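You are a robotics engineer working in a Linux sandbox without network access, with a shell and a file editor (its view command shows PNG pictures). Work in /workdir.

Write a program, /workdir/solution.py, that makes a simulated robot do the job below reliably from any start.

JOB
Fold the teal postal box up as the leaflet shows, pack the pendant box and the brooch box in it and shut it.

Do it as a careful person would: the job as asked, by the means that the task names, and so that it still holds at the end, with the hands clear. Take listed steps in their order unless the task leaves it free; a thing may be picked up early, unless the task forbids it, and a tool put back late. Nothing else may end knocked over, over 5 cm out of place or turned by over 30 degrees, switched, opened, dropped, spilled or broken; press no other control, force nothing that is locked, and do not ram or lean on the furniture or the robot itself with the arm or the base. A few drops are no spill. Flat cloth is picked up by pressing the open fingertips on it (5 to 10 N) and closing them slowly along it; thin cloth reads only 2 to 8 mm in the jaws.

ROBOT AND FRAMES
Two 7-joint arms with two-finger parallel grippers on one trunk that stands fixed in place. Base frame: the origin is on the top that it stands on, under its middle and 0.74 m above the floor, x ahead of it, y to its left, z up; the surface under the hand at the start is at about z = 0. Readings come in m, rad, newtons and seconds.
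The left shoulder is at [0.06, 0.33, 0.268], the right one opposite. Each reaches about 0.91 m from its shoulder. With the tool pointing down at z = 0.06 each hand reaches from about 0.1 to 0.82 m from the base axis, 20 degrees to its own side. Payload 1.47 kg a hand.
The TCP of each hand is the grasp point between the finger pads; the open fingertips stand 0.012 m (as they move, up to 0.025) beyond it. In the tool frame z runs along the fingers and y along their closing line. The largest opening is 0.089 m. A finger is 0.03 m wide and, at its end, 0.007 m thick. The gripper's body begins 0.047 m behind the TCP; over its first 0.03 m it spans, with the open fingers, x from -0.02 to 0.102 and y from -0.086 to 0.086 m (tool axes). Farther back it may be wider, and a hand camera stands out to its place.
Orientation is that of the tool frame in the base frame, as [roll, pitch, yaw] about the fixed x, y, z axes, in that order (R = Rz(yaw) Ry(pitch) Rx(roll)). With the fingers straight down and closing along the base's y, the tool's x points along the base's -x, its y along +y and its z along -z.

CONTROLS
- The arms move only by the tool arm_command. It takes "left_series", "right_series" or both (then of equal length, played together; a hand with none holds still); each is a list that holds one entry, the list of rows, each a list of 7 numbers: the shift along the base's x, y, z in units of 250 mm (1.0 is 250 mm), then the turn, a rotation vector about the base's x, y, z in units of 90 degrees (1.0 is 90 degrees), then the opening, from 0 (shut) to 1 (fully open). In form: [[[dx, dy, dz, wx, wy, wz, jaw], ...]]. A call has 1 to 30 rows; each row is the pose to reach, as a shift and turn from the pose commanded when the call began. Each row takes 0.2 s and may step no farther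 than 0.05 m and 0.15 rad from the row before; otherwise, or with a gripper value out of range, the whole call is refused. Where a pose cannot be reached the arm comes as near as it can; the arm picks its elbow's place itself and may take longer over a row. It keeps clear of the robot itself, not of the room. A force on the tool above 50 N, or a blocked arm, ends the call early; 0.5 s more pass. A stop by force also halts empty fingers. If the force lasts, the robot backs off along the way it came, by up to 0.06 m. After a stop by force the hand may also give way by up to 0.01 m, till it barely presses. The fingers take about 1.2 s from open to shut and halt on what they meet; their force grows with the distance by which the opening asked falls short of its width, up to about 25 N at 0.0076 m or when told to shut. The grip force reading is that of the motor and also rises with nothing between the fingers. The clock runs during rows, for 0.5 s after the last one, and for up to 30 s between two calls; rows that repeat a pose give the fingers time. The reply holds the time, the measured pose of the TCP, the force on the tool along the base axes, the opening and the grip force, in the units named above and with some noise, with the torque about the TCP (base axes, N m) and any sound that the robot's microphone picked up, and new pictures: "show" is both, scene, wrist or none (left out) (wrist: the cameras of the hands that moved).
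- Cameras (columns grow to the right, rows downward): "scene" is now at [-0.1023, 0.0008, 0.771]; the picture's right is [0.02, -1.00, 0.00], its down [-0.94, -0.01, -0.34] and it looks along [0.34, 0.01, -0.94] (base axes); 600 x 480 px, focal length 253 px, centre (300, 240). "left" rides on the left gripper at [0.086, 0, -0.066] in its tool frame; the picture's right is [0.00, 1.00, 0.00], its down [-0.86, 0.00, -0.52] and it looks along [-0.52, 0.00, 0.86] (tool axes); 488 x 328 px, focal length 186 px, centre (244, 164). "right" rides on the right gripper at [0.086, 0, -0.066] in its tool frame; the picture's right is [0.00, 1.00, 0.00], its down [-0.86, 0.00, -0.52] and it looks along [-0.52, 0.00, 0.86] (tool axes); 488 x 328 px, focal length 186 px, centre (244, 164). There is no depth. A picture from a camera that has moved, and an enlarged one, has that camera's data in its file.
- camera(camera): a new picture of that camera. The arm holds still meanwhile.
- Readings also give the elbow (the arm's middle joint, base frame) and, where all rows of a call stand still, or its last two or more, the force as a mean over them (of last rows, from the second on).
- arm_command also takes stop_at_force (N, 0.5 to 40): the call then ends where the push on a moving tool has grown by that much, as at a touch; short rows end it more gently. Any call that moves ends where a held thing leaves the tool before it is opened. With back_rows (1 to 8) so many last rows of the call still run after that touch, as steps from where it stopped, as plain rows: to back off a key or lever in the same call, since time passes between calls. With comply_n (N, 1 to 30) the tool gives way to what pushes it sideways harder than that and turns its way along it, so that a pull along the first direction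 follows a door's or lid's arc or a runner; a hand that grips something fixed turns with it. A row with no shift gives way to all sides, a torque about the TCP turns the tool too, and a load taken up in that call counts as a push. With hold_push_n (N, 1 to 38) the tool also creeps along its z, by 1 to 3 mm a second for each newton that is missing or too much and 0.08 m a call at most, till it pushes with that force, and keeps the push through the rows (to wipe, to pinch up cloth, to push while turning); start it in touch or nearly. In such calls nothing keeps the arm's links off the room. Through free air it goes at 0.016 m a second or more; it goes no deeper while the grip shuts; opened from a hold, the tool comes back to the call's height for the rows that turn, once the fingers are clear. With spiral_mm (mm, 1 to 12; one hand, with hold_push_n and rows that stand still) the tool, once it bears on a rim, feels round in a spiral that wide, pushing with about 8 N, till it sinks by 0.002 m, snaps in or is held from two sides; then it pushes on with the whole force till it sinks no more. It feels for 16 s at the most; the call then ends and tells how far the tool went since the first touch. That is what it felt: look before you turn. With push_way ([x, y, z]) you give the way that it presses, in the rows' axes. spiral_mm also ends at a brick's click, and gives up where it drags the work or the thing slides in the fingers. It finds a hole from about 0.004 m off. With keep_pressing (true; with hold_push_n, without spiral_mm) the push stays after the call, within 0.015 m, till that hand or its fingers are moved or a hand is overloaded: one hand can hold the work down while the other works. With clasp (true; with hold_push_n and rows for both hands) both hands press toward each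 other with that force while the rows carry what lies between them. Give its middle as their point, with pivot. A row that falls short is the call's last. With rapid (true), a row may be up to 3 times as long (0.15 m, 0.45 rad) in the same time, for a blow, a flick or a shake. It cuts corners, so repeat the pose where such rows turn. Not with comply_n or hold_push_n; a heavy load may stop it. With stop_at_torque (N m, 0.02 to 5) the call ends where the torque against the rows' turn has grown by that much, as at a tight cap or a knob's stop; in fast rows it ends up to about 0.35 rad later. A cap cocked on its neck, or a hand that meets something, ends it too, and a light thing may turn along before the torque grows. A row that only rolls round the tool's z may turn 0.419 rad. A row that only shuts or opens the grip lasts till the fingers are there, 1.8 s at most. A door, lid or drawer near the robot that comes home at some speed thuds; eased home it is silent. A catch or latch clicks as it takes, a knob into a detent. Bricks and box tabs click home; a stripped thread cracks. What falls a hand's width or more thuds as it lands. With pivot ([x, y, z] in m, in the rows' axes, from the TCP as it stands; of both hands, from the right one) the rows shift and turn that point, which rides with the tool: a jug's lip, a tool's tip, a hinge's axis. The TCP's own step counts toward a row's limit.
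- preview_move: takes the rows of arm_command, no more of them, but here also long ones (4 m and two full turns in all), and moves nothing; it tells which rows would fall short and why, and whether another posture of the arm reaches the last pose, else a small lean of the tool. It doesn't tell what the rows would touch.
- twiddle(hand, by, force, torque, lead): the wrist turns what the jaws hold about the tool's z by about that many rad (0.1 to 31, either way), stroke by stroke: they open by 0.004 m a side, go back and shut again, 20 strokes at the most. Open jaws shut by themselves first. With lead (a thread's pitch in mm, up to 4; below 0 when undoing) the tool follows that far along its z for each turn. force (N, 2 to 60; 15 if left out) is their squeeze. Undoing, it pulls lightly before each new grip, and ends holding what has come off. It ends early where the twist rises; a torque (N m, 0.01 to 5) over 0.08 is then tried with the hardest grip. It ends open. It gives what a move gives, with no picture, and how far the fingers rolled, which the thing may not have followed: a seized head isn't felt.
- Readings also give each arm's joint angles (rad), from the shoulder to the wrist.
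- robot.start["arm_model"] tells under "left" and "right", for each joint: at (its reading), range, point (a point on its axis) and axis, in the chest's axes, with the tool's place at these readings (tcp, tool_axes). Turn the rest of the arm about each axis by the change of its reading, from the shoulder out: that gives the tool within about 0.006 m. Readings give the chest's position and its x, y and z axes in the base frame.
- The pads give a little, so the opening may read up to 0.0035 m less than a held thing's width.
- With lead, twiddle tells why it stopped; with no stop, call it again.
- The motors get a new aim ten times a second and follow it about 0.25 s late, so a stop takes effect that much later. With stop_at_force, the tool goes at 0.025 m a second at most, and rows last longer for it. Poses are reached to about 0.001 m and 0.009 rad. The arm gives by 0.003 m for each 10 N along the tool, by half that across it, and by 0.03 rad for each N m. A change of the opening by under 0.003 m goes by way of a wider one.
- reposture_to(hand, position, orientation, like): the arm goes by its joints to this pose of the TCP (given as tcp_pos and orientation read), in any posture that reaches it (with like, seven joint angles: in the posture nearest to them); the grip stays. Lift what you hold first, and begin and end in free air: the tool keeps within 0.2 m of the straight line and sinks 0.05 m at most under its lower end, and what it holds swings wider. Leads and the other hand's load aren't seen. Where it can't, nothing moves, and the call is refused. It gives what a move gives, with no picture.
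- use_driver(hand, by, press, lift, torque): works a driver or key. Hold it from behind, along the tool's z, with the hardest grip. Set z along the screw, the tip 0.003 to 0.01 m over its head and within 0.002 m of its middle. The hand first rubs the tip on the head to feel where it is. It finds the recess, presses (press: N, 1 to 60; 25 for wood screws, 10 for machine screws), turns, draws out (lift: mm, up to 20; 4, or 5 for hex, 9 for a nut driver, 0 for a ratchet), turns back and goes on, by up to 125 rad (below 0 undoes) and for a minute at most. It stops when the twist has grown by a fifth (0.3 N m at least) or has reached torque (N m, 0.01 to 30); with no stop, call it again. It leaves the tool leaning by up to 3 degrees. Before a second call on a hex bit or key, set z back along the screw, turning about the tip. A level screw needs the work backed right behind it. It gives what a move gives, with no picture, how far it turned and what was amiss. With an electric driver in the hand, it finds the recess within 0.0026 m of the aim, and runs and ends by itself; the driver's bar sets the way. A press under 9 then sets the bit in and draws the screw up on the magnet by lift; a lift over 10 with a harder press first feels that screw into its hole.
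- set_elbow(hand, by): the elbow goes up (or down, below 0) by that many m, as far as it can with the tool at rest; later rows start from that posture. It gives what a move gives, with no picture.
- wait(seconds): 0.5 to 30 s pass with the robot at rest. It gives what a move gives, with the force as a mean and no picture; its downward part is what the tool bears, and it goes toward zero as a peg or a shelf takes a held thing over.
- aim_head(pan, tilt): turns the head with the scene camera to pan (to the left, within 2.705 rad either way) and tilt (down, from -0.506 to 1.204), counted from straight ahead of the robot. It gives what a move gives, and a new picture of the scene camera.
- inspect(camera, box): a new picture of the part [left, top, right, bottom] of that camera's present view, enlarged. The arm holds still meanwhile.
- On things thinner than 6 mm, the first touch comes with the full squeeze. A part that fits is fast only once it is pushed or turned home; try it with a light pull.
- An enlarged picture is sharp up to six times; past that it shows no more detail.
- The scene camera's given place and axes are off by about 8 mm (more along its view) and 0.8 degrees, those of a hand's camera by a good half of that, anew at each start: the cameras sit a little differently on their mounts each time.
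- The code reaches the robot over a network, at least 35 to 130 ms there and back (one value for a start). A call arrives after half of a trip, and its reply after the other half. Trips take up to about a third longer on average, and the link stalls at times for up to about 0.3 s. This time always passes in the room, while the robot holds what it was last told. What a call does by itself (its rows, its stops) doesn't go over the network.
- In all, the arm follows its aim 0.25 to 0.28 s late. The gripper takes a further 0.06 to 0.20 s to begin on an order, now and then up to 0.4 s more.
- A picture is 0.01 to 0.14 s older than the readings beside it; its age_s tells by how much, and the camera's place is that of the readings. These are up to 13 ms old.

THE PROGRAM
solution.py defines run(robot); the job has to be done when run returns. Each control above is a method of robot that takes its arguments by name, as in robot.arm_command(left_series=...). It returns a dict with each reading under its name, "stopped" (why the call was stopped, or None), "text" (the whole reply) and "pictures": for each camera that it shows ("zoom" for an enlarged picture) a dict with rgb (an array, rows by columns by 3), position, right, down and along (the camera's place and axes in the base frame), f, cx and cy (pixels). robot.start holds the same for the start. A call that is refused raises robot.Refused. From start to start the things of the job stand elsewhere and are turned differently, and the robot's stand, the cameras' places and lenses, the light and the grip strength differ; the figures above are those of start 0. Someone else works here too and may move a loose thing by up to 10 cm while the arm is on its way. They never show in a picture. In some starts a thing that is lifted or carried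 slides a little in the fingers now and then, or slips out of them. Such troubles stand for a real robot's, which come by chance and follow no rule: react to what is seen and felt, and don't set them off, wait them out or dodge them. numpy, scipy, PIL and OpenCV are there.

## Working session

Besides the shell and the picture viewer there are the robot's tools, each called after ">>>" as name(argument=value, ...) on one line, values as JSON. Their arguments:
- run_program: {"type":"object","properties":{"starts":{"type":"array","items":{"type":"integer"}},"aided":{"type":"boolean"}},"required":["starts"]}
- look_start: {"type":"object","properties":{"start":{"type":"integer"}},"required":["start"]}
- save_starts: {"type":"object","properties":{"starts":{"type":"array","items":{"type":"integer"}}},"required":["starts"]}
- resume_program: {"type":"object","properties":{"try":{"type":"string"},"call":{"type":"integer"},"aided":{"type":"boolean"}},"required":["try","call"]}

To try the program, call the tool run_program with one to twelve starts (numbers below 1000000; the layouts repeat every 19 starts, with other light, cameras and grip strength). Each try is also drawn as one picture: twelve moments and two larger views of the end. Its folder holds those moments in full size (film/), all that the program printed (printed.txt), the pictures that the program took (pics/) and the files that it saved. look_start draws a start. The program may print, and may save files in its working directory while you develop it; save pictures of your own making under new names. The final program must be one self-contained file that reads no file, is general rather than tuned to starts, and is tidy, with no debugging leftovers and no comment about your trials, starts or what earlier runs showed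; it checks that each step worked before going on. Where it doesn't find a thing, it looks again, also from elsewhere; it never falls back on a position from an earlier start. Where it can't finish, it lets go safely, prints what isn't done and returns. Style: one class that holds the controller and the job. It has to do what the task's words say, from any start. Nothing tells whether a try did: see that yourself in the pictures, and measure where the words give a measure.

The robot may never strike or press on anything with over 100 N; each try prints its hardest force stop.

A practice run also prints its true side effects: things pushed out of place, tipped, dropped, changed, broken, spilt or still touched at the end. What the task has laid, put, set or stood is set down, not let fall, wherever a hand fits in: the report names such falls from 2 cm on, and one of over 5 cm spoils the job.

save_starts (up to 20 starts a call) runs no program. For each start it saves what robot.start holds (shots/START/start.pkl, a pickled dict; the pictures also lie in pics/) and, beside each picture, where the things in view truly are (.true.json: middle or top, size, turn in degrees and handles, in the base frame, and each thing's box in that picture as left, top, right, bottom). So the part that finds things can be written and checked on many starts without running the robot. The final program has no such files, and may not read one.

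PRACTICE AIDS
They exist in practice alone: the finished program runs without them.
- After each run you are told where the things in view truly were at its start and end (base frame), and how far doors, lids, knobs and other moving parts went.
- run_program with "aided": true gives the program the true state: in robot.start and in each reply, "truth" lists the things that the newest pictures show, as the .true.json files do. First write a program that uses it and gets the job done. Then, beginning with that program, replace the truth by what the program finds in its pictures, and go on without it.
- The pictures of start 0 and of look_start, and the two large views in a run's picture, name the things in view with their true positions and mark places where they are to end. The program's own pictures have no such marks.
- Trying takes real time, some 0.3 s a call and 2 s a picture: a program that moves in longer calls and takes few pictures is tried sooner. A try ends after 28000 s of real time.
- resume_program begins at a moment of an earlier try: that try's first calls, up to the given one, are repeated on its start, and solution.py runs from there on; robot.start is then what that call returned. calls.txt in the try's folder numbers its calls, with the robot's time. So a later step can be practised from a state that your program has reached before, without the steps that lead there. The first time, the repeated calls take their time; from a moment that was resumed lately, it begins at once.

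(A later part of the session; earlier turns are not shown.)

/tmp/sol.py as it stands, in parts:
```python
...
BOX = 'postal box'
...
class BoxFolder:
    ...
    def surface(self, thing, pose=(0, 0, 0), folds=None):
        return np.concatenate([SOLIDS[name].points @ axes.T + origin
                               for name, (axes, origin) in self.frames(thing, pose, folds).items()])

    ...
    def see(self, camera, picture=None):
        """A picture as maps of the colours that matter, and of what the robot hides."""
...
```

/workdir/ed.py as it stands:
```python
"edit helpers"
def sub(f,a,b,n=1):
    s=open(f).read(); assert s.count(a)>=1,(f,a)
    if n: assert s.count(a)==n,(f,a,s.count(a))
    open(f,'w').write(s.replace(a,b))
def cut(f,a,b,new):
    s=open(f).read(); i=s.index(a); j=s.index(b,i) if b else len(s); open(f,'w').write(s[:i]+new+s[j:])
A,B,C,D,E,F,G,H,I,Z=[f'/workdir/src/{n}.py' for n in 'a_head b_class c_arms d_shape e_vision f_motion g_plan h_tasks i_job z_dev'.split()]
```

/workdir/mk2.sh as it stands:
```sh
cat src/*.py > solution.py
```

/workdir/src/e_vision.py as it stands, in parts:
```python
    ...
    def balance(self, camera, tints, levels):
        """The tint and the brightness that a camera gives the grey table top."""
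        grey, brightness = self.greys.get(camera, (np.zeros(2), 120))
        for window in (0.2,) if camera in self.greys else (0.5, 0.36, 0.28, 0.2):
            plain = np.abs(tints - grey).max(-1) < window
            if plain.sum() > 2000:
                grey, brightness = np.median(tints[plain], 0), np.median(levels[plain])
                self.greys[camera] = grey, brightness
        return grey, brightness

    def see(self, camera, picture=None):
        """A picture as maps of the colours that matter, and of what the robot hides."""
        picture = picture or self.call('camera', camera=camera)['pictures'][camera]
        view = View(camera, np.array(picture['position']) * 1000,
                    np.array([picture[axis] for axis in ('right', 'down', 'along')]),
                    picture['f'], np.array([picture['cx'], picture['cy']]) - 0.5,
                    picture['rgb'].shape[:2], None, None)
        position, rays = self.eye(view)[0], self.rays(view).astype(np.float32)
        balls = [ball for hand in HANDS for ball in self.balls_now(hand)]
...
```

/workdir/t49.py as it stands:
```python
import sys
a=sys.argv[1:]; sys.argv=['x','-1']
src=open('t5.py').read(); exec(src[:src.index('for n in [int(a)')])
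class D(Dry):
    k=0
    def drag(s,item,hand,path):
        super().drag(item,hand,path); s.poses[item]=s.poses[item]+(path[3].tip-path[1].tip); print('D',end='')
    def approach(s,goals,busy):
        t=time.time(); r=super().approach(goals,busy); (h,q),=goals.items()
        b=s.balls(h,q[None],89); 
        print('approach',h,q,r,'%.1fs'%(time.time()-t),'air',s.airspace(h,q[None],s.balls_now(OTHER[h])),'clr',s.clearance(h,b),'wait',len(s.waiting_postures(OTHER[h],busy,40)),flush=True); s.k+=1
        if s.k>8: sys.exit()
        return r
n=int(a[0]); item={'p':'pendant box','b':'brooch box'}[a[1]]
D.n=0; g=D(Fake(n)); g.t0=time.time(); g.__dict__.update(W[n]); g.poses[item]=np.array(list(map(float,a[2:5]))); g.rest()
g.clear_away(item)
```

```bash
cd /workdir && export OMP_NUM_THREADS=1 && python - <<'E'
from ed import *
cut(E,"        for window in (0.2,) if camera","    def see(",'''        for window in (0.2,) if camera in self.greys else (0.36, 0.28, 0.2):
            plain = np.abs(tints - grey).max(-1) < window
            if plain.sum() < 2000:
                return grey, brightness
            grey, brightness = np.median(tints[plain], 0), np.median(levels[plain])
        self.greys.setdefault(camera, (grey, brightness))
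        return grey, brightness

''')
E
sh mk2.sh; sed -n '/def draw_out/,/def free_spots/p' src/i_job.py; python t42.py 0 0 516 570002 106 19011 570011 11
```

```text
    def draw_out(self, item):
        """Press on a small box that no hand can grip, and drag it into the open."""
        start, half = self.poses[item], np.divide(ITEMS[item], (2, 2, 1))
        pulls = np.array([(*far * ray(bearing), 0) for far in (0, 50, 90) for bearing in BEARINGS])
        space = self.box_room(self.rim(item), start + pulls, [item])
        box = cKDTree(self.surface(BOX, self.pose)[:, :2])
        pulls = pulls[(space > min(space[0] + 10, 25)) & pulls.any(1)
                      & (box.query((start + pulls)[:, :2])[0] > 60)]
        pulls = pulls[np.argsort(np.linalg.norm((start + pulls)[:, :2] - MIDDLE, axis=1))[:3]]
        spots = list(itertools.product((0, -1, 1), (0, -1, 1), [1])) * (half - (12, 12, 0))
        presses = [touching(spot, UP, tool(camera, camera + behind, lean), 8)
                   for lean in (0, 20, 35, 50) for spot in place(spots, start)
                   for camera in range(0, 360, 30) for behind in (0, 180)]
        tips, axes, _ = map(np.array, zip(*presses))
        for pull, hand, style in itertools.product(pulls, HANDS, STYLES):
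            path = [Way(tips + share * pull - back * axes[..., 2], axes, 8)
                    for share, back in ((0, 80), (0, 0), (0.5, 0), (1, 0), (1, 80))]
            first, balls, room = self.track(hand, path, style, [item])
            room = np.minimum(room, self.box_gap(balls, 10)).min(1, initial=15)
            i = ((room - 4 * abs(first[:, 0])) + 100 * (room > 2)).argmax()
            if room[i] > 2 and self.approach({hand: first[i]}, balls[i]):
                self.drag(item, hand, [Way(point.tip[i], axes[i], 8) for point in path])
                return

    def drag(self, item, hand, path):
        try:
            self.move(hand, path[:1], rest=2)
            self.move(hand, [lifted(path[1], 3)], 5, stop_at_force=10)
            press = {'hold_push_n': 8, 'push_way': [0, 0, -1]}
            self.move(hand, path[1:2], rest=3, **press)
            self.move(hand, path[2:4], 8, **press)
        finally:
            now = self.measured(hand)
            self.move(hand, [Way(now.tip - 80 * now.axes[:, 2], now.axes, 30)], 15)
            self.look(item)

    def free_spots(self, item):
ok 516 3 a28 [ 22. -14.] box,table,leaf,p,b [ 6. 24. 20. 14.  3.] [ 3. -1.  3.  3.] s0.57 wb 0.01 0.02
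ok 570002 2 a299 [ 24. -14.] box,table,leaf,p,b [ 4. 25.  5.  6.  6.] [ 3. -1.  0.  3.] s0.54 wb 0.06 0.06
ok 106 11 a353 [-2. -1.] box,table,leaf,p,b [20. 33. 19. 19. 21.] [ 0.  3.  3. -1.] s0.32 wb 0.02 -1.00
ok 19011 11 a326 [ 1. -6.] box,table,leaf,p,b [10.  2.  7. 12.  9.] [ 0.  3.  3. -1.] s0.36 wb 0.08 0.11
ok 570011 11 a320 [ 8. -8.] box,table,leaf,p,b [ 3. 11.  6.  4.  3.] [ 0.  3.  3. -1.] s0.25 wb 0.10 0.01
ok 11 11 a46 [ 5. -8.] box,table,leaf,p,b [22.  9. 18. 25. 19.] [ 0.  3.  3. -1.] s0.32 wb 0.08 0.06
```

```bash
cd /workdir && export OMP_NUM_THREADS=1 && python - <<'E'
from ed import *
sub(I,'''        box = cKDTree(self.surface(BOX, self.pose)[:, :2])
        pulls = pulls[(space > min(space[0] + 10, 25)) & pulls.any(1)
                      & (box.query((start + pulls)[:, :2])[0] > 60)]
''','''        off_box = cKDTree(self.surface(BOX, self.pose)[:, :2]).query((start + pulls)[:, :2])[0]
        pulls = pulls[pulls.any(1) & (space > min(space[0] + 10, 25))
                      & (off_box > 60) & (off_box[0] > 20)]
''')
sub(I,"i = ((room - 4 * abs(first[:, 0])) + 100 * (room > 2)).argmax()","i = (room - 4 * abs(first[:, 0]) + 100 * (room > 2)).argmax()")
E
sh mk2.sh; timeout 100 python t49.py 1 p 7 -259 -49; timeout 200 python t5.py 3 1; python -m pyflakes /tmp/sol.py
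```

```text
xxapproach right [ 1.3 -0.   0.   2.6  0.2  1.4  0.1] True 0.1s air [30.6] clr [30.6] wait 5
Dapproach left [1.4 0.2 0.  2.2 0.7 0.6 1.6] True 0.8s air [22.1] clr [22.1] wait 5
T== 3 [237.5 264.2 210.6]TT items [array([700., 400.,  90.]), array([700., 200., 180.])]TT   DONE 263 65s
== 1 [224.5  26.8  85.3]TT items [array([150., 550., -90.]), array([300., 500.,  45.])]TT   DONE 276 52s
python3.13: No module named pyflakes
```

>>> run_program(starts=[514,516,535,570002,79,80,93,96,97,98,109,106], aided=true)

```text
start 514: the program ran to its end; ended at 1329 s after 739 calls; force stops 0; side effects: none; picture: runs/097_start514/film.png
truly, at the start (base frame, m): teal postal box middle [0.222, 0.034, 0.002], turned 86.0 degrees; pendant box middle [0.046, -0.183, 0.009], turned -55.0 degrees; teal postal box inside top [0.22, 0.034, 0.003], turned 86.0 degrees; brooch box middle [0.26, 0.249, 0.009], turned 34.0 degrees; teal postal box left front ear middle [0.304, -0.081, 0.002], turned to -0.0 degrees (shut 90.0, open 0.0); teal postal box inner wall middle [0.36, 0.025, 0.002], turned to -0.0 degrees (shut 90.0, open 0.0); teal postal box wall top middle [0.334, 0.026, 0.002], turned to -0.0 degrees (shut 90.0, open 0.0); teal postal box front wall middle [0.308, 0.028, 0.002], turned to -0.0 degrees (shut 90.0, open 0.0); teal postal box left side middle [0.214, -0.075, 0.002], turned to 0.0 degrees (shut 90.0, open 0.0); teal postal box right front ear middle [0.318, 0.137, 0.002], turned to -0.0 degrees (shut 90.0, open 0.0); teal postal box left back ear middle [0.129, -0.069, 0.002], turned to 0.0 degrees (shut 90.0, open 0.0); teal postal box right side middle [0.229, 0.143, 0.002], turned to 0.0 degrees (shut 90.0, open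 0.0); teal postal box back wall middle [0.135, 0.04, 0.002], turned to -0.0 degrees (shut 90.0, open 0.0)
truly, at the end (base frame, m): teal postal box middle [0.272, 0.228, 0.002], turned 175.0 degrees; teal postal box inside top [0.271, 0.226, 0.003], turned 175.0 degrees; teal postal box wall top middle [0.277, 0.289, 0.047], turned to 82.8 degrees (shut 90.0, open 0.0); teal postal box lid middle [0.271, 0.221, 0.045], turned to 94.6 degrees (shut 90.0, open 0.0); teal postal box inner wall middle [0.277, 0.285, 0.025], turned to 96.2 degrees (shut 90.0, open 0.0); teal postal box front wall middle [0.278, 0.292, 0.024], turned to 89.4 degrees (shut 90.0, open 0.0); teal postal box left lid wing middle [0.352, 0.216, 0.028], turned to 93.8 degrees (shut 90.0, open 0.0); teal postal box left side middle [0.358, 0.22, 0.024], turned to 89.6 degrees (shut 90.0, open 0.0); teal postal box back wall middle [0.265, 0.163, 0.024], turned to 87.3 degrees (shut 90.0, open 0.0); teal postal box right side middle [0.185, 0.236, 0.024], turned to 89.5 degrees (shut 90.0, open 0.0)
truly, parts that move: teal postal box left front ear turns from 90 (shut) to 0 (open) degrees: -0 at the start, -6.1 to 162.2 on the way, 89.6 at the end; teal postal box inner wall turns from 90 (shut) to 0 (open) degrees: -0 at the start, -0 to 108.4 on the way, 96.2 at the end; teal postal box wall top turns from 90 (shut) to 0 (open) degrees: -0 at the start, -0 to 98.6 on the way, 82.8 at the end; teal postal box front wall turns from 90 (shut) to 0 (open) degrees: -0 at the start, -0 to 90.6 on the way, 89.4 at the end; teal postal box left side turns from 90 (shut) to 0 (open) degrees: 0 at the start, 0 to 137.4 on the way, 89.6 at the end; teal postal box right front ear turns from 90 (shut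) to 0 (open) degrees: -0 at the start, -4.9 to 157.5 on the way, 89.6 at the end; teal postal box left back ear turns from 90 (shut) to 0 (open) degrees: 0 at the start, -6.1 to 166 on the way, 89.4 at the end; teal postal box right side turns from 90 (shut) to 0 (open) degrees: 0 at the start, 0 to 136.8 on the way, 89.5 at the end
The postal box is folded, packed and shut.

start 516: the program ran to its end; ended at 1289 s after 685 calls; force stops 0; side effects: none; picture: runs/097_start516/film.png
truly, at the start (base frame, m): teal postal box middle [0.236, 0.256, 0.002], turned -149.0 degrees; pendant box middle [0.47, 0.318, 0.009], turned 102.0 degrees; teal postal box inside top [0.236, 0.255, 0.003], turned -149.0 degrees; brooch box middle [0.077, 0.084, 0.009], turned 82.0 degrees; postal box leaflet middle [0.498, -0.056, 0.133], turned -149.0 degrees; teal postal box lid flap middle [0.36, 0.045, 0.002], turned to 0.0 degrees (shut 90.0, open 0.0); teal postal box left lid wing middle [0.407, 0.159, 0.002], turned to 0.0 degrees (shut 90.0, open 0.0); teal postal box lid middle [0.321, 0.111, 0.002], turned to -0.0 degrees (shut 90.0, open 0.0); teal postal box left front ear middle [0.284, 0.388, 0.002], turned to -0.0 degrees (shut 90.0, open 0.0); teal postal box left back ear middle [0.373, 0.237, 0.002], turned to 0.0 degrees (shut 90.0, open 0.0); teal postal box left side middle [0.33, 0.312, 0.002], turned to 0.0 degrees (shut 90.0, open 0.0); teal postal box right lid wing middle [0.238, 0.059, 0.002], turned to 0.0 degrees (shut 90.0, open 0.0); teal postal box back wall middle [0.28, 0.181, 0.002], turned to -0.0 degrees (shut 90.0, open 0.0); teal postal box wall top middle [0.178, 0.353, 0.002], turned to -0.0 degrees (shut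 90.0, open 0.0); teal postal box front wall middle [0.191, 0.331, 0.002], turned to -0.0 degrees (shut 90.0, open 0.0); teal postal box inner wall middle [0.165, 0.375, 0.002], turned to -0.0 degrees (shut 90.0, open 0.0)
truly, at the end (base frame, m): teal postal box inside top [0.39, 0.15, 0.003], turned 127.0 degrees; teal postal box right side middle [0.339, 0.22, 0.024], turned to 89.6 degrees (shut 90.0, open 0.0); teal postal box wall top middle [0.44, 0.187, 0.047], turned to 81.9 degrees (shut 90.0, open 0.0); teal postal box lid middle [0.386, 0.147, 0.045], turned to 94.5 degrees (shut 90.0, open 0.0); teal postal box inner wall middle [0.437, 0.185, 0.025], turned to 97.1 degrees (shut 90.0, open 0.0); teal postal box front wall middle [0.443, 0.189, 0.024], turned to 89.4 degrees (shut 90.0, open 0.0); teal postal box back wall middle [0.339, 0.112, 0.024], turned to 87.3 degrees (shut 90.0, open 0.0); postal box leaflet middle [0.498, -0.056, 0.133], turned -149.0 degrees; teal postal box left lid wing middle [0.436, 0.083, 0.028], turned to 93.6 degrees (shut 90.0, open 0.0); teal postal box left back ear middle [0.379, 0.065, 0.024], turned to 89.4 degrees (shut 90.0, open 0.0); teal postal box left side middle [0.443, 0.081, 0.024], turned to 89.6 degrees (shut 90.0, open 0.0)
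truly, parts that move: teal postal box lid flap turns from 90 (shut) to 0 (open) degrees: 0 at the start, 0 to 107.3 on the way, 85.1 at the end; teal postal box left lid wing turns from 90 (shut) to 0 (open) degrees: 0 at the start, 0 to 170.1 on the way, 93.6 at the end; teal postal box lid turns from 90 (shut) to 0 (open) degrees: -0 at the start, -0.1 to 94.5 on the way, 94.5 at the end; teal postal box left front ear turns from 90 (shut) to 0 (open) degrees: -0 at the start, -1.9 to 160.3 on the way, 89.6 at the end; teal postal box left back ear turns from 90 (shut) to 0 (open) degrees: 0 at the start, -1.9 to 165.4 on the way, 89.4 at the end; teal postal box left side turns from 90 (shut) to 0 (open) degrees: 0 at the start, 0 to 135.3 on the way, 89.6 at the end; teal postal box right lid wing turns from 90 (shut) to 0 (open) degrees: 0 at the start, 0 to 170.1 on the way, 93.9 at the end; teal postal box back wall turns from 90 (shut) to 0 (open) degrees: -0 at the start, -0.1 to 90.5 on the way, 87.3 at the end
   STOP 658 stopped in row 16 (right hand): the force on the tool changed by as mu [0.1, 2.7, 19.6] [0.2, -0.1, 4.1]
   STOP 664 stopped in row 15 (right hand): the force on the tool changed by as mu [0.4, 2.3, 20.8] [-1.3, -0.5, -1.2]
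The postal box is folded, packed and shut.

start 535: the program ran to its end; ended at 1331 s after 781 calls; force stops 0; side effects: none; picture: runs/097_start535/film.png
truly, at the start (base frame, m): teal postal box middle [0.236, 0.256, 0.002], turned -149.0 degrees; pendant box middle [0.47, 0.318, 0.009], turned 102.0 degrees; teal postal box inside top [0.236, 0.255, 0.003], turned -149.0 degrees; brooch box middle [0.077, 0.084, 0.009], turned 82.0 degrees; postal box leaflet middle [0.498, -0.056, 0.133], turned -149.0 degrees; teal postal box lid flap middle [0.36, 0.045, 0.002], turned to 0.0 degrees (shut 90.0, open 0.0); teal postal box left lid wing middle [0.407, 0.159, 0.002], turned to 0.0 degrees (shut 90.0, open 0.0); teal postal box lid middle [0.321, 0.111, 0.002], turned to -0.0 degrees (shut 90.0, open 0.0); teal postal box left back ear middle [0.373, 0.237, 0.002], turned to 0.0 degrees (shut 90.0, open 0.0); teal postal box right lid wing middle [0.238, 0.059, 0.002], turned to 0.0 degrees (shut 90.0, open 0.0); teal postal box back wall middle [0.28, 0.181, 0.002], turned to -0.0 degrees (shut 90.0, open 0.0); teal postal box left front ear middle [0.284, 0.388, 0.002], turned to -0.0 degrees (shut 90.0, open 0.0); teal postal box left side middle [0.33, 0.312, 0.002], turned to 0.0 degrees (shut 90.0, open 0.0); teal postal box right back ear middle [0.186, 0.126, 0.002], turned to 0.0 degrees (shut 90.0, open 0.0); teal postal box front wall middle [0.191, 0.331, 0.002], turned to -0.0 degrees (shut 90.0, open 0.0); teal postal box inner wall middle [0.165, 0.375, 0.002], turned to -0.0 degrees (shut 90.0, open 0.0)
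truly, at the end (base frame, m): teal postal box middle [0.364, 0.202, 0.002], turned 130.0 degrees; teal postal box wall top middle [0.411, 0.242, 0.047], turned to 81.5 degrees (shut 90.0, open 0.0); teal postal box lid middle [0.359, 0.198, 0.045], turned to 94.0 degrees (shut 90.0, open 0.0); teal postal box right side middle [0.308, 0.269, 0.024], turned to 89.6 degrees (shut 90.0, open 0.0); teal postal box lid flap middle [0.405, 0.236, 0.026], turned to 85.6 degrees (shut 90.0, open 0.0); teal postal box inner wall middle [0.408, 0.239, 0.025], turned to 97.5 degrees (shut 90.0, open 0.0); teal postal box front wall middle [0.413, 0.244, 0.024], turned to 89.4 degrees (shut 90.0, open 0.0); teal postal box back wall middle [0.315, 0.16, 0.024], turned to 87.3 degrees (shut 90.0, open 0.0); teal postal box left back ear middle [0.357, 0.116, 0.024], turned to 89.4 degrees (shut 90.0, open 0.0); teal postal box left side middle [0.42, 0.136, 0.024], turned to 89.4 degrees (shut 90.0, open 0.0); postal box leaflet middle [0.498, -0.056, 0.133], turned -149.0 degrees
truly, parts that move: teal postal box lid flap turns from 90 (shut) to 0 (open) degrees: 0 at the start, 0 to 91.1 on the way, 85.6 at the end; teal postal box left lid wing turns from 90 (shut) to 0 (open) degrees: 0 at the start, 0 to 170.2 on the way, 94.5 at the end; teal postal box lid turns from 90 (shut) to 0 (open) degrees: -0 at the start, -0.2 to 94.1 on the way, 94 at the end; teal postal box left back ear turns from 90 (shut) to 0 (open) degrees: 0 at the start, -5.5 to 164.2 on the way, 89.4 at the end; teal postal box right lid wing turns from 90 (shut) to 0 (open) degrees: 0 at the start, 0 to 170.7 on the way, 94.4 at the end; teal postal box back wall turns from 90 (shut) to 0 (open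) degrees: -0 at the start, -0.1 to 90.6 on the way, 87.3 at the end; teal postal box left front ear turns from 90 (shut) to 0 (open) degrees: -0 at the start, -5.5 to 168.7 on the way, 89.6 at the end; teal postal box left side turns from 90 (shut) to 0 (open) degrees: 0 at the start, 0 to 137.1 on the way, 89.4 at the end
   STOP 353 stopped in row 5 (left hand): the force on the tool changed by as much [-0.8, 0.4, -0.9] [-0.8, -1.1, 4.8]
  setback: the left hand was stopped: stopped in row 5 (left hand): the force on the tool changed by as much as was asked; the commanded pose now lies on the row's line, as far along as the tool got
  setback: the fingers closed to 34 mm, not to 10 mm
  setback: the fingers closed to 22 mm, not to 50 mm
The postal box is folded, packed and shut.

start 570002: the program ran to its end; ended at 1363 s after 805 calls; force stops 0; side effects: none; picture: runs/097_start570002/film.png
truly, at the start (base frame, m): teal postal box middle [0.146, 0.003, 0.002], turned -87.0 degrees; pendant box middle [0.139, 0.24, 0.009], turned -75.0 degrees; teal postal box inside top [0.147, 0.003, 0.003], turned -87.0 degrees; brooch box middle [0.175, -0.277, 0.009], turned 39.0 degrees; postal box leaflet middle [0.547, -0.033, 0.133], turned -76.0 degrees; teal postal box right lid wing middle [0.321, -0.087, 0.002], turned to 0.0 degrees (shut 90.0, open 0.0); teal postal box left lid wing middle [0.311, 0.11, 0.002], turned to 0.0 degrees (shut 90.0, open 0.0); teal postal box lid flap middle [0.391, 0.016, 0.002], turned to 0.0 degrees (shut 90.0, open 0.0); teal postal box right back ear middle [0.237, -0.101, 0.002], turned to 0.0 degrees (shut 90.0, open 0.0); teal postal box lid middle [0.314, 0.012, 0.002], turned to -0.0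 degrees (shut 90.0, open 0.0); teal postal box left back ear middle [0.226, 0.116, 0.002], turned to 0.0 degrees (shut 90.0, open 0.0); teal postal box back wall middle [0.232, 0.008, 0.002], turned to -0.0 degrees (shut 90.0, open 0.0); teal postal box right side middle [0.151, -0.106, 0.002], turned to 0.0 degrees (shut 90.0, open 0.0); teal postal box left side middle [0.14, 0.112, 0.002], turned to 0.0 degrees (shut 90.0, open 0.0); teal postal box left front ear middle [0.051, 0.107, 0.002], turned to -0.0 degrees (shut 90.0, open 0.0); teal postal box right front ear middle [0.062, -0.11, 0.002], turned to -0.0 degrees (shut 90.0, open 0.0)
truly, at the end (base frame, m): teal postal box middle [0.301, -0.082, 0.002], turned -179.0 degrees; pendant box middle [0.333, -0.081, 0.012], turned -89.0 degrees; teal postal box inside top [0.301, -0.083, 0.003], turned -179.0 degrees; brooch box middle [0.077, -0.262, 0.009], turned 37.0 degrees; teal postal box lid flap middle [0.304, -0.282, 0.114], turned to 44.3 degrees (shut 90.0, open 0.0); teal postal box left lid wing middle [0.383, -0.222, 0.077], turned to 96.0 degrees (shut 90.0, open 0.0); teal postal box lid middle [0.303, -0.231, 0.062], turned to -0.2 degrees (shut 90.0, open 0.0); teal postal box right lid wing middle [0.222, -0.224, 0.077], turned to 95.6 degrees (shut 90.0, open 0.0); teal postal box left back ear middle [0.363, -0.143, 0.024], turned to 86.7 degrees (shut 90.0, open 0.0); teal postal box back wall middle [0.302, -0.164, 0.015], turned to 35.4 degrees (shut 90.0, open 0.0); teal postal box right back ear middle [0.24, -0.144, 0.024], turned to 87.5 degrees (shut 90.0, open 0.0); teal postal box left side middle [0.388, -0.08, 0.024], turned to 88.8 degrees (shut 90.0, open 0.0); teal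 postal box right side middle [0.214, -0.083, 0.024], turned to 89.7 degrees (shut 90.0, open 0.0); teal postal box wall top middle [0.3, -0.021, 0.047], turned to 83.1 degrees (shut 90.0, open 0.0); teal postal box inner wall middle [0.3, -0.024, 0.025], turned to 95.9 degrees (shut 90.0, open 0.0); teal postal box front wall middle [0.3, -0.017, 0.024], turned to 89.4 degrees (shut 90.0, open 0.0)
truly, parts that move: teal postal box right lid wing turns from 90 (shut) to 0 (open) degrees: 0 at the start, 0 to 170.1 on the way, 95.6 at the end; teal postal box left lid wing turns from 90 (shut) to 0 (open) degrees: 0 at the start, 0 to 170.5 on the way, 96 at the end; teal postal box lid flap turns from 90 (shut) to 0 (open) degrees: 0 at the start, 0 to 105.2 on the way, 44.3 at the end; teal postal box right back ear turns from 90 (shut) to 0 (open) degrees: 0 at the start, -9.6 to 167.9 on the way, 87.5 at the end; teal postal box lid turns from 90 (shut) to 0 (open) degrees: -0 at the start, -0.2 to 0.6 on the way, -0.2 at the end; teal postal box left back ear turns from 90 (shut) to 0 (open) degrees: 0 at the start, -6.2 to 166.6 on the way, 86.7 at the end; teal postal box back wall turns from 90 (shut) to 0 (open) degrees: -0 at the start, -0.3 to 83.8 on the way, 35.4 at the end; teal postal box right side turns from 90 (shut) to 0 (open) degrees: 0 at the start, 0 to 139 on the way, 89.7 at the end
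  setback: the fingers closed to 0 mm, not to 50 mm
  setback: no hand can take the brooch box where it is to go
  setback: no hand can take the brooch box where it is to go
Stopped: could not pack the brooch box.
Not done: pack the small boxes, shut the lid.

start 79: the program ran to its end; ended at 1217 s after 692 calls; force stops 0; side effects: none; picture: runs/097_start79/film.png
truly, at the start (base frame, m): teal postal box middle [0.236, 0.256, 0.002], turned -149.0 degrees; pendant box middle [0.47, 0.318, 0.009], turned 102.0 degrees; teal postal box inside top [0.236, 0.255, 0.003], turned -149.0 degrees; brooch box middle [0.077, 0.084, 0.009], turned 82.0 degrees; postal box leaflet middle [0.498, -0.056, 0.133], turned -149.0 degrees; teal postal box lid flap middle [0.36, 0.045, 0.002], turned to 0.0 degrees (shut 90.0, open 0.0); teal postal box lid middle [0.321, 0.111, 0.002], turned to -0.0 degrees (shut 90.0, open 0.0); teal postal box left lid wing middle [0.407, 0.159, 0.002], turned to 0.0 degrees (shut 90.0, open 0.0); teal postal box right lid wing middle [0.238, 0.059, 0.002], turned to 0.0 degrees (shut 90.0, open 0.0); teal postal box left front ear middle [0.284, 0.388, 0.002], turned to -0.0 degrees (shut 90.0, open 0.0); teal postal box back wall middle [0.28, 0.181, 0.002], turned to -0.0 degrees (shut 90.0, open 0.0); teal postal box left back ear middle [0.373, 0.237, 0.002], turned to 0.0 degrees (shut 90.0, open 0.0); teal postal box left side middle [0.33, 0.312, 0.002], turned to 0.0 degrees (shut 90.0, open 0.0); teal postal box right back ear middle [0.186, 0.126, 0.002], turned to 0.0 degrees (shut 90.0, open 0.0); teal postal box front wall middle [0.191, 0.331, 0.002], turned to -0.0 degrees (shut 90.0, open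 0.0); teal postal box wall top middle [0.178, 0.353, 0.002], turned to -0.0 degrees (shut 90.0, open 0.0)
truly, at the end (base frame, m): teal postal box lid middle [0.435, 0.295, 0.045], turned to 94.2 degrees (shut 90.0, open 0.0); teal postal box left side middle [0.376, 0.231, 0.024], turned to 89.6 degrees (shut 90.0, open 0.0); teal postal box back wall middle [0.395, 0.338, 0.024], turned to 87.3 degrees (shut 90.0, open 0.0); teal postal box wall top middle [0.481, 0.245, 0.047], turned to 81.8 degrees (shut 90.0, open 0.0); teal postal box inner wall middle [0.479, 0.248, 0.025], turned to 97.2 degrees (shut 90.0, open 0.0); teal postal box front wall middle [0.484, 0.243, 0.024], turned to 89.4 degrees (shut 90.0, open 0.0); teal postal box right lid wing middle [0.496, 0.349, 0.028], turned to 94.4 degrees (shut 90.0, open 0.0); teal postal box right side middle [0.503, 0.349, 0.024], turned to 89.4 degrees (shut 90.0, open 0.0); postal box leaflet middle [0.498, -0.056, 0.133], turned -149.0 degrees
truly, parts that move: teal postal box lid flap turns from 90 (shut) to 0 (open) degrees: 0 at the start, 0 to 94.2 on the way, 85.4 at the end; teal postal box lid turns from 90 (shut) to 0 (open) degrees: -0 at the start, -1.3 to 94.3 on the way, 94.2 at the end; teal postal box left lid wing turns from 90 (shut) to 0 (open) degrees: 0 at the start, 0 to 170 on the way, 93.6 at the end; teal postal box right lid wing turns from 90 (shut) to 0 (open) degrees: 0 at the start, 0 to 171 on the way, 94.4 at the end; teal postal box left front ear turns from 90 (shut) to 0 (open) degrees: -0 at the start, -6.3 to 159.5 on the way, 89.6 at the end; teal postal box back wall turns from 90 (shut) to 0 (open) degrees: -0 at the start, -0.2 to 90.6 on the way, 87.3 at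 the end; teal postal box left back ear turns from 90 (shut) to 0 (open) degrees: 0 at the start, -6.3 to 166.3 on the way, 89.4 at the end; teal postal box left side turns from 90 (shut) to 0 (open) degrees: 0 at the start, 0 to 137.5 on the way, 89.6 at the end
The postal box is folded, packed and shut.

start 80: the program ran to its end; ended at 1339 s after 747 calls; force stops 0; side effects: none; picture: runs/097_start80/film.png
truly, at the start (base frame, m): teal postal box middle [0.184, -0.001, 0.002], turned 81.0 degrees; pendant box middle [0.2, -0.292, 0.009], turned 168.0 degrees; teal postal box inside top [0.182, -0.001, 0.003], turned 81.0 degrees; brooch box middle [0.102, 0.219, 0.009], turned 59.0 degrees; teal postal box left front ear middle [0.254, -0.123, 0.002], turned to -0.0 degrees (shut 90.0, open 0.0); teal postal box inner wall middle [0.32, -0.023, 0.002], turned to -0.0 degrees (shut 90.0, open 0.0); teal postal box right front ear middle [0.29, 0.092, 0.002], turned to -0.0 degrees (shut 90.0, open 0.0); teal postal box wall top middle [0.295, -0.019, 0.002], turned to -0.0 degrees (shut 90.0, open 0.0); teal postal box front wall middle [0.27, -0.015, 0.002], turned to -0.0 degrees (shut 90.0, open 0.0); teal postal box right side middle [0.202, 0.107, 0.002], turned to 0.0 degrees (shut 90.0, open 0.0); teal postal box left side middle [0.166, -0.109, 0.002], turned to 0.0 degrees (shut 90.0, open 0.0); teal postal box right back ear middle [0.117, 0.121, 0.002], turned to 0.0 degrees (shut 90.0, open 0.0); teal postal box back wall middle [0.098, 0.013, 0.002], turned to -0.0 degrees (shut 90.0, open 0.0); teal postal box left back ear middle [0.081, -0.094, 0.002], turned to 0.0 degrees (shut 90.0, open 0.0)
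truly, at the end (base frame, m): teal postal box inside top [0.263, 0.063, 0.003], turned -109.0 degrees; teal postal box left lid wing middle [0.292, 0.138, 0.028], turned to 94.8 degrees (shut 90.0, open 0.0); teal postal box left side middle [0.29, 0.145, 0.024], turned to 89.8 degrees (shut 90.0, open 0.0); teal postal box lid middle [0.268, 0.061, 0.045], turned to 94.1 degrees (shut 90.0, open 0.0); teal postal box wall top middle [0.204, 0.083, 0.047], turned to 82.0 degrees (shut 90.0, open 0.0); teal postal box lid flap middle [0.211, 0.081, 0.025], turned to 85.5 degrees (shut 90.0, open 0.0); teal postal box inner wall middle [0.207, 0.082, 0.025], turned to 97.0 degrees (shut 90.0, open 0.0); teal postal box front wall middle [0.2, 0.085, 0.024], turned to 89.4 degrees (shut 90.0, open 0.0); teal postal box back wall middle [0.323, 0.042, 0.024], turned to 87.3 degrees (shut 90.0, open 0.0); teal postal box right lid wing middle [0.239, -0.015, 0.028], turned to 94.3 degrees (shut 90.0, open 0.0); teal postal box right side middle [0.233, -0.019, 0.024], turned to 89.4 degrees (shut 90.0, open 0.0)
truly, parts that move: teal postal box left front ear turns from 90 (shut) to 0 (open) degrees: -0 at the start, -4.6 to 159.2 on the way, 89.6 at the end; teal postal box inner wall turns from 90 (shut) to 0 (open) degrees: -0 at the start, -0 to 108.6 on the way, 97 at the end; teal postal box right front ear turns from 90 (shut) to 0 (open) degrees: -0 at the start, -8.9 to 160.1 on the way, 89.6 at the end; teal postal box wall top turns from 90 (shut) to 0 (open) degrees: -0 at the start, -0 to 107.4 on the way, 82 at the end; teal postal box front wall turns from 90 (shut) to 0 (open) degrees: -0 at the start, -0 to 90.6 on the way, 89.4 at the end; teal postal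 box right side turns from 90 (shut) to 0 (open) degrees: 0 at the start, 0 to 138.7 on the way, 89.4 at the end; teal postal box left side turns from 90 (shut) to 0 (open) degrees: 0 at the start, 0 to 136.6 on the way, 89.8 at the end; teal postal box right back ear turns from 90 (shut) to 0 (open) degrees: 0 at the start, -8.8 to 168.5 on the way, 89.4 at the end
The postal box is folded, packed and shut.

start 93: the program ran to its end; ended at 1228 s after 698 calls; force stops 0; side effects: none; picture: runs/097_start93/film.png
truly, at the start (base frame, m): teal postal box middle [0.237, 0.085, 0.002], turned 86.0 degrees; pendant box middle [0.043, -0.206, 0.009], turned 168.0 degrees; teal postal box inside top [0.235, 0.085, 0.003], turned 86.0 degrees; brooch box middle [0.2, 0.361, 0.009], turned 67.0 degrees; teal postal box inner wall middle [0.375, 0.077, 0.002], turned to -0.0 degrees (shut 90.0, open 0.0); teal postal box wall top middle [0.349, 0.078, 0.002], turned to -0.0 degrees (shut 90.0, open 0.0); teal postal box left front ear middle [0.319, -0.029, 0.002], turned to -0.0 degrees (shut 90.0, open 0.0); teal postal box front wall middle [0.323, 0.08, 0.002], turned to -0.0 degrees (shut 90.0, open 0.0); teal postal box right front ear middle [0.333, 0.189, 0.002], turned to -0.0 degrees (shut 90.0, open 0.0); teal postal box left side middle [0.23, -0.024, 0.002], turned to 0.0 degrees (shut 90.0, open 0.0); teal postal box right side middle [0.244, 0.194, 0.002], turned to 0.0 degrees (shut 90.0, open 0.0)
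truly, at the end (base frame, m): teal postal box inside top [0.258, 0.237, 0.003], turned 165.0 degrees; teal postal box wall top middle [0.274, 0.298, 0.047], turned to 83.6 degrees (shut 90.0, open 0.0); teal postal box lid middle [0.257, 0.232, 0.045], turned to 94.4 degrees (shut 90.0, open 0.0); teal postal box inner wall middle [0.273, 0.294, 0.025], turned to 95.4 degrees (shut 90.0, open 0.0); teal postal box front wall middle [0.275, 0.301, 0.024], turned to 89.4 degrees (shut 90.0, open 0.0); teal postal box left side middle [0.342, 0.217, 0.024], turned to 89.5 degrees (shut 90.0, open 0.0); teal postal box back wall middle [0.242, 0.176, 0.024], turned to 87.3 degrees (shut 90.0, open 0.0); teal postal box right side middle [0.175, 0.261, 0.024], turned to 89.5 degrees (shut 90.0, open 0.0)
truly, parts that move: teal postal box inner wall turns from 90 (shut) to 0 (open) degrees: -0 at the start, -0 to 108.1 on the way, 95.4 at the end; teal postal box wall top turns from 90 (shut) to 0 (open) degrees: -0 at the start, -0 to 99.4 on the way, 83.6 at the end; teal postal box left front ear turns from 90 (shut) to 0 (open) degrees: -0 at the start, -6.4 to 161.3 on the way, 89.6 at the end; teal postal box front wall turns from 90 (shut) to 0 (open) degrees: -0 at the start, -0 to 90.6 on the way, 89.4 at the end; teal postal box right front ear turns from 90 (shut) to 0 (open) degrees: -0 at the start, -3.9 to 158.3 on the way, 89.6 at the end; teal postal box left side turns from 90 (shut) to 0 (open) degrees: 0 at the start, 0 to 137.5 on the way, 89.5 at the end; teal postal box right side turns from 90 (shut) to 0 (open) degrees: 0 at the start, 0 to 136.3 on the way, 89.5 at the end; teal postal box right back ear turns from 90 (shut) to 0 (open) degrees: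 0 at the start, -3.9 to 164.1 on the way, 89.4 at the end
  setback: the fingers closed to 0 mm, not to 52 mm
The postal box is folded, packed and shut.

start 96: the program ran to its end; ended at 1220 s after 694 calls; force stops 0; side effects: none; picture: runs/097_start96/film.png
truly, at the start (base frame, m): teal postal box middle [0.222, 0.034, 0.002], turned 86.0 degrees; pendant box middle [0.046, -0.183, 0.009], turned -55.0 degrees; teal postal box inside top [0.22, 0.034, 0.003], turned 86.0 degrees; brooch box middle [0.26, 0.249, 0.009], turned 34.0 degrees; teal postal box right front ear middle [0.318, 0.137, 0.002], turned to -0.0 degrees (shut 90.0, open 0.0); teal postal box right side middle [0.229, 0.143, 0.002], turned to 0.0 degrees (shut 90.0, open 0.0); teal postal box left front ear middle [0.304, -0.081, 0.002], turned to -0.0 degrees (shut 90.0, open 0.0); teal postal box inner wall middle [0.36, 0.024, 0.002], turned to -0.0 degrees (shut 90.0, open 0.0); teal postal box wall top middle [0.334, 0.026, 0.002], turned to -0.0 degrees (shut 90.0, open 0.0); teal postal box front wall middle [0.308, 0.028, 0.002], turned to -0.0 degrees (shut 90.0, open 0.0); teal postal box left side middle [0.214, -0.075, 0.002], turned to 0.0 degrees (shut 90.0, open 0.0); teal postal box right back ear middle [0.143, 0.148, 0.002], turned to 0.0 degrees (shut 90.0, open 0.0); teal postal box left back ear middle [0.129, -0.069, 0.002], turned to 0.0 degrees (shut 90.0, open 0.0); teal postal box back wall middle [0.135, 0.04, 0.002], turned to -0.0 degrees (shut 90.0, open 0.0)
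truly, at the end (base frame, m): teal postal box inside top [0.307, 0.154, 0.003], turned 174.0 degrees; teal postal box wall top middle [0.313, 0.217, 0.047], turned to 83.0 degrees (shut 90.0, open 0.0); teal postal box front wall middle [0.313, 0.22, 0.024], turned to 89.4 degrees (shut 90.0, open 0.0); teal postal box inner wall middle [0.312, 0.213, 0.025], turned to 96.0 degrees (shut 90.0, open 0.0); teal postal box lid middle [0.306, 0.149, 0.045], turned to 94.6 degrees (shut 90.0, open 0.0); teal postal box left side middle [0.393, 0.147, 0.024], turned to 89.5 degrees (shut 90.0, open 0.0); teal postal box right lid wing middle [0.226, 0.159, 0.028], turned to 95.4 degrees (shut 90.0, open 0.0); teal postal box right side middle [0.221, 0.164, 0.024], turned to 89.7 degrees (shut 90.0, open 0.0); teal postal box back wall middle [0.301, 0.091, 0.024], turned to 87.3 degrees (shut 90.0, open 0.0)
truly, parts that move: teal postal box right front ear turns from 90 (shut) to 0 (open) degrees: -0 at the start, -10.1 to 159.8 on the way, 89.6 at the end; teal postal box right side turns from 90 (shut) to 0 (open) degrees: 0 at the start, 0 to 139.3 on the way, 89.7 at the end; teal postal box left front ear turns from 90 (shut) to 0 (open) degrees: -0 at the start, -9.5 to 160.6 on the way, 89.6 at the end; teal postal box inner wall turns from 90 (shut) to 0 (open) degrees: -0 at the start, -1.5 to 109.3 on the way, 96 at the end; teal postal box wall top turns from 90 (shut) to 0 (open) degrees: -0 at the start, -0 to 98.5 on the way, 83 at the end; teal postal box front wall turns from 90 (shut) to 0 (open) degrees: -0 at the start, -0.1 to 90.7 on the way, 89.4 at the end; teal postal box left side turns from 90 (shut) to 0 (open) degrees: 0 at the start, 0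 to 139 on the way, 89.5 at the end; teal postal box right back ear turns from 90 (shut) to 0 (open) degrees: 0 at the start, -10.1 to 164.2 on the way, 89.4 at the end
  setback: the fingers closed to 0 mm, not to 50 mm
   STOP 337 stopped in row 4 (left hand): the force on the tool changed by as much [0.3, 0.9, 0.0] [-0.2, -3.2, 6.2]
  setback: the left hand was stopped: stopped in row 4 (left hand): the force on the tool changed by as much as was asked; the commanded pose now lies on the row's line, as far along as the tool got
The postal box is folded, packed and shut.

start 97: the program ran to its end; ended at 1210 s after 689 calls; force stops 1, the hardest at 50 N; side effects: none; picture: runs/097_start97/film.png
truly, at the start (base frame, m): teal postal box middle [0.146, 0.003, 0.002], turned -87.0 degrees; pendant box middle [0.139, 0.24, 0.009], turned -75.0 degrees; teal postal box inside top [0.147, 0.003, 0.003], turned -87.0 degrees; brooch box middle [0.175, -0.277, 0.009], turned 39.0 degrees; postal box leaflet middle [0.547, -0.033, 0.133], turned -76.0 degrees; teal postal box left lid wing middle [0.311, 0.11, 0.002], turned to 0.0 degrees (shut 90.0, open 0.0); teal postal box right lid wing middle [0.321, -0.087, 0.002], turned to 0.0 degrees (shut 90.0, open 0.0); teal postal box lid flap middle [0.391, 0.016, 0.002], turned to 0.0 degrees (shut 90.0, open 0.0); teal postal box lid middle [0.314, 0.012, 0.002], turned to -0.0 degrees (shut 90.0, open 0.0); teal postal box left back ear middle [0.226, 0.116, 0.002], turned to 0.0 degrees (shut 90.0, open 0.0); teal postal box right back ear middle [0.237, -0.101, 0.002], turned to 0.0 degrees (shut 90.0, open 0.0); teal postal box back wall middle [0.232, 0.008, 0.002], turned to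 -0.0 degrees (shut 90.0, open 0.0); teal postal box left side middle [0.14, 0.112, 0.002], turned to 0.0 degrees (shut 90.0, open 0.0); teal postal box right side middle [0.151, -0.106, 0.002], turned to 0.0 degrees (shut 90.0, open 0.0)
truly, at the end (base frame, m): teal postal box middle [0.266, -0.212, 0.002], turned 21.0 degrees; teal postal box inside top [0.265, -0.21, 0.003], turned 21.0 degrees; teal postal box wall top middle [0.287, -0.269, 0.047], turned to 82.5 degrees (shut 90.0, open 0.0); teal postal box lid middle [0.263, -0.205, 0.045], turned to 94.3 degrees (shut 90.0, open 0.0); teal postal box inner wall middle [0.286, -0.266, 0.025], turned to 96.5 degrees (shut 90.0, open 0.0); teal postal box front wall middle [0.289, -0.272, 0.024], turned to 89.4 degrees (shut 90.0, open 0.0); teal postal box lid flap middle [0.284, -0.261, 0.025], turned to 85.3 degrees (shut 90.0, open 0.0); teal postal box right lid wing middle [0.34, -0.179, 0.028], turned to 94.4 degrees (shut 90.0, open 0.0); teal postal box right side middle [0.347, -0.181, 0.024], turned to 89.7 degrees (shut 90.0, open 0.0); teal postal box left lid wing middle [0.188, -0.236, 0.028], turned to 93.7 degrees (shut 90.0, open 0.0); teal postal box left side middle [0.185, -0.243, 0.024], turned to 89.4 degrees (shut 90.0, open 0.0); teal postal box back wall middle [0.243, -0.151, 0.024], turned to 87.3 degrees (shut 90.0, open 0.0); postal box leaflet middle [0.547, -0.033, 0.133], turned -76.0 degrees
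truly, parts that move: teal postal box left lid wing turns from 90 (shut) to 0 (open) degrees: 0 at the start, 0 to 170 on the way, 93.7 at the end; teal postal box right lid wing turns from 90 (shut) to 0 (open) degrees: 0 at the start, 0 to 170 on the way, 94.4 at the end; teal postal box lid flap turns from 90 (shut) to 0 (open) degrees: 0 at the start, 0 to 90.7 on the way, 85.3 at the end; teal postal box lid turns from 90 (shut) to 0 (open) degrees: -0 at the start, -0.2 to 94.3 on the way, 94.3 at the end; teal postal box left back ear turns from 90 (shut) to 0 (open) degrees: 0 at the start, -5.4 to 167.4 on the way, 89.4 at the end; teal postal box right back ear turns from 90 (shut) to 0 (open) degrees: 0 at the start, -12.4 to 167.5 on the way, 89.4 at the end; teal postal box back wall turns from 90 (shut) to 0 (open) degrees: -0 at the start, -0.1 to 90.6 on the way, 87.3 at the end; teal postal box left side turns from 90 (shut) to 0 (open) degrees: 0 at the start, 0 to 137.1 on the way, 89.4 at the end
   STOP 533 stopped in row 4 (left hand): the force on the tool passed its limit a [-0.1, -0.4, -0.6] [1.1, -2.5, 6.0]
  setback: the left hand was stopped: stopped in row 4 (left hand): the force on the tool passed its limit at 50 N (the readings are from after the stop); the commanded pose is now the measured one
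The postal box is folded, packed and shut.

start 98: the simulator could not run this start; take another

start 109: the program ran to its end; ended at 1193 s after 706 calls; force stops 1, the hardest at 50 N; side effects: none; picture: runs/097_start109/film.png
truly, at the start (base frame, m): teal postal box middle [0.236, 0.261, 0.002], turned -154.0 degrees; pendant box middle [0.492, 0.265, 0.009], turned 66.0 degrees; teal postal box inside top [0.237, 0.259, 0.003], turned -154.0 degrees; brooch box middle [0.118, -0.009, 0.009], turned -78.0 degrees; postal box leaflet middle [0.516, -0.048, 0.133], turned -140.0 degrees; teal postal box lid flap middle [0.345, 0.041, 0.002], turned to 0.0 degrees (shut 90.0, open 0.0); teal postal box left lid wing middle [0.401, 0.151, 0.002], turned to 0.0 degrees (shut 90.0, open 0.0); teal postal box lid middle [0.311, 0.11, 0.002], turned to -0.0 degrees (shut 90.0, open 0.0); teal postal box left back ear middle [0.372, 0.232, 0.002], turned to 0.0 degrees (shut 90.0, open 0.0); teal postal box right lid wing middle [0.224, 0.064, 0.002], turned to 0.0 degrees (shut 90.0, open 0.0); teal postal box back wall middle [0.275, 0.183, 0.002], turned to -0.0 degrees (shut 90.0, open 0.0); teal postal box left front ear middle [0.294, 0.389, 0.002], turned to -0.0 degrees (shut 90.0, open 0.0); teal postal box right back ear middle [0.177, 0.135, 0.002], turned to 0.0 degrees (shut 90.0, open 0.0); teal postal box left side middle [0.334, 0.309, 0.002], turned to 0.0 degrees (shut 90.0, open 0.0); teal postal box inner wall middle [0.175, 0.384, 0.002], turned to -0.0 degrees (shut 90.0, open 0.0); teal postal box wall top middle [0.186, 0.361, 0.002], turned to -0.0 degrees (shut 90.0, open 0.0)
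truly, at the end (base frame, m): teal postal box inside top [0.311, 0.21, 0.003], turned 167.0 degrees; teal postal box wall top middle [0.325, 0.271, 0.047], turned to 81.6 degrees (shut 90.0, open 0.0); teal postal box lid middle [0.31, 0.205, 0.045], turned to 93.8 degrees (shut 90.0, open 0.0); teal postal box lid flap middle [0.324, 0.263, 0.026], turned to 85.8 degrees (shut 90.0, open 0.0); teal postal box inner wall middle [0.325, 0.268, 0.025], turned to 97.4 degrees (shut 90.0, open 0.0); teal postal box front wall middle [0.326, 0.274, 0.024], turned to 89.4 degrees (shut 90.0, open 0.0); teal postal box right lid wing middle [0.232, 0.226, 0.029], turned to 93.4 degrees (shut 90.0, open 0.0); teal postal box right side middle [0.227, 0.232, 0.024], turned to 89.4 degrees (shut 90.0, open 0.0); teal postal box left side middle [0.396, 0.192, 0.024], turned to 89.6 degrees (shut 90.0, open 0.0); teal postal box back wall middle [0.297, 0.148, 0.024], turned to 87.3 degrees (shut 90.0, open 0.0); postal box leaflet middle [0.516, -0.048, 0.133], turned -140.0 degrees
truly, parts that move: teal postal box lid flap turns from 90 (shut) to 0 (open) degrees: 0 at the start, 0 to 93.2 on the way, 85.8 at the end; teal postal box left lid wing turns from 90 (shut) to 0 (open) degrees: 0 at the start, 0 to 172 on the way, 95.3 at the end; teal postal box lid turns from 90 (shut) to 0 (open) degrees: -0 at the start, -0.2 to 93.9 on the way, 93.8 at the end; teal postal box left back ear turns from 90 (shut) to 0 (open) degrees: 0 at the start, -4.8 to 163 on the way, 89.4 at the end; teal postal box right lid wing turns from 90 (shut) to 0 (open) degrees: 0 at the start, 0 to 169.8 on the way, 93.4 at the end; teal postal box back wall turns from 90 (shut) to 0 (open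) degrees: -0 at the start, -0.1 to 90.6 on the way, 87.3 at the end; teal postal box left front ear turns from 90 (shut) to 0 (open) degrees: -0 at the start, -4.8 to 162.6 on the way, 89.6 at the end; teal postal box right back ear turns from 90 (shut) to 0 (open) degrees: 0 at the start, -6.2 to 168.9 on the way, 89.3 at the end
   STOP 440 stopped in row 3 (left hand): the force on the tool passed its limit a [0.3, 0.1, 0.0] [-1.2, -0.5, 2.1]
  setback: the left hand was stopped: stopped in row 3 (left hand): the force on the tool passed its limit at 50 N (the readings are from after the stop); the commanded pose is now the measured one
The postal box is folded, packed and shut.

start 106: the program ran to its end; ended at 1464 s after 778 calls; force stops 0; side effects: none; picture: runs/097_start106/film.png
truly, at the start (base frame, m): teal postal box middle [0.256, 0.156, 0.002], turned -14.0 degrees; pendant box middle [0.187, -0.265, 0.009], turned 161.0 degrees; teal postal box inside top [0.257, 0.158, 0.003], turned -14.0 degrees; brooch box middle [0.012, 0.202, 0.009], turned 109.0 degrees; teal postal box lid flap middle [0.317, 0.394, 0.002], turned to 0.0 degrees (shut 90.0, open 0.0); teal postal box right front ear middle [0.34, 0.043, 0.002], turned to -0.0 degrees (shut 90.0, open 0.0); teal postal box right lid wing middle [0.394, 0.297, 0.002], turned to 0.0 degrees (shut 90.0, open 0.0); teal postal box lid middle [0.298, 0.319, 0.002], turned to -0.0 degrees (shut 90.0, open 0.0); teal postal box right side middle [0.362, 0.129, 0.002], turned to -0.0 degrees (shut 90.0, open 0.0); teal postal box left lid wing middle [0.203, 0.346, 0.002], turned to 0.0 degrees (shut 90.0, open 0.0); teal postal box right back ear middle [0.383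, 0.213, 0.002], turned to 0.0 degrees (shut 90.0, open 0.0); teal postal box back wall middle [0.278, 0.24, 0.002], turned to -0.0 degrees (shut 90.0, open 0.0); teal postal box front wall middle [0.235, 0.072, 0.002], turned to -0.0 degrees (shut 90.0, open 0.0); teal postal box wall top middle [0.228, 0.047, 0.002], turned to -0.0 degrees (shut 90.0, open 0.0); teal postal box inner wall middle [0.222, 0.022, 0.002], turned to -0.0 degrees (shut 90.0, open 0.0); teal postal box left back ear middle [0.172, 0.267, 0.002], turned to 0.0 degrees (shut 90.0, open 0.0)
truly, at the end (base frame, m): teal postal box middle [0.248, -0.044, 0.002], turned -65.0 degrees; teal postal box inside top [0.249, -0.043, 0.003], turned -65.0 degrees; teal postal box right lid wing middle [0.286, -0.115, 0.029], turned to 95.0 degrees (shut 90.0, open 0.0); teal postal box right side middle [0.285, -0.122, 0.024], turned to 89.7 degrees (shut 90.0, open 0.0); teal postal box wall top middle [0.192, -0.07, 0.047], turned to 82.1 degrees (shut 90.0, open 0.0); teal postal box lid middle [0.254, -0.041, 0.045], turned to 94.0 degrees (shut 90.0, open 0.0); teal postal box lid flap middle [0.2, -0.067, 0.026], turned to 85.6 degrees (shut 90.0, open 0.0); teal postal box inner wall middle [0.196, -0.069, 0.025], turned to 96.9 degrees (shut 90.0, open 0.0); teal postal box front wall middle [0.189, -0.072, 0.024], turned to 89.4 degrees (shut 90.0, open 0.0); teal postal box back wall middle [0.307, -0.016, 0.024], turned to 87.3 degrees (shut 90.0, open 0.0); teal postal box left side middle [0.21, 0.034, 0.024], turned to 89.4 degrees (shut 90.0, open 0.0)
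truly, parts that move: teal postal box lid flap turns from 90 (shut) to 0 (open) degrees: 0 at the start, 0 to 96.5 on the way, 85.6 at the end; teal postal box right front ear turns from 90 (shut) to 0 (open) degrees: -0 at the start, -6.9 to 160.1 on the way, 89.6 at the end; teal postal box right lid wing turns from 90 (shut) to 0 (open) degrees: 0 at the start, 0 to 170.8 on the way, 95 at the end; teal postal box lid turns from 90 (shut) to 0 (open) degrees: -0 at the start, -0.1 to 94 on the way, 94 at the end; teal postal box right side turns from 90 (shut) to 0 (open) degrees: -0 at the start, -0 to 137.8 on the way, 89.7 at the end; teal postal box left lid wing turns from 90 (shut) to 0 (open) degrees: 0 at the start, 0 to 170.2 on the way, 94.3 at the end; teal postal box right back ear turns from 90 (shut) to 0 (open) degrees: 0 at the start, -6.9 to 167.3 on the way, 89.4 at the end; teal postal box back wall turns from 90 (shut) to 0 (open) degrees: -0 at the start, -0.1 to 90.6 on the way, 87.3 at the end
The postal box is folded, packed and shut.
```

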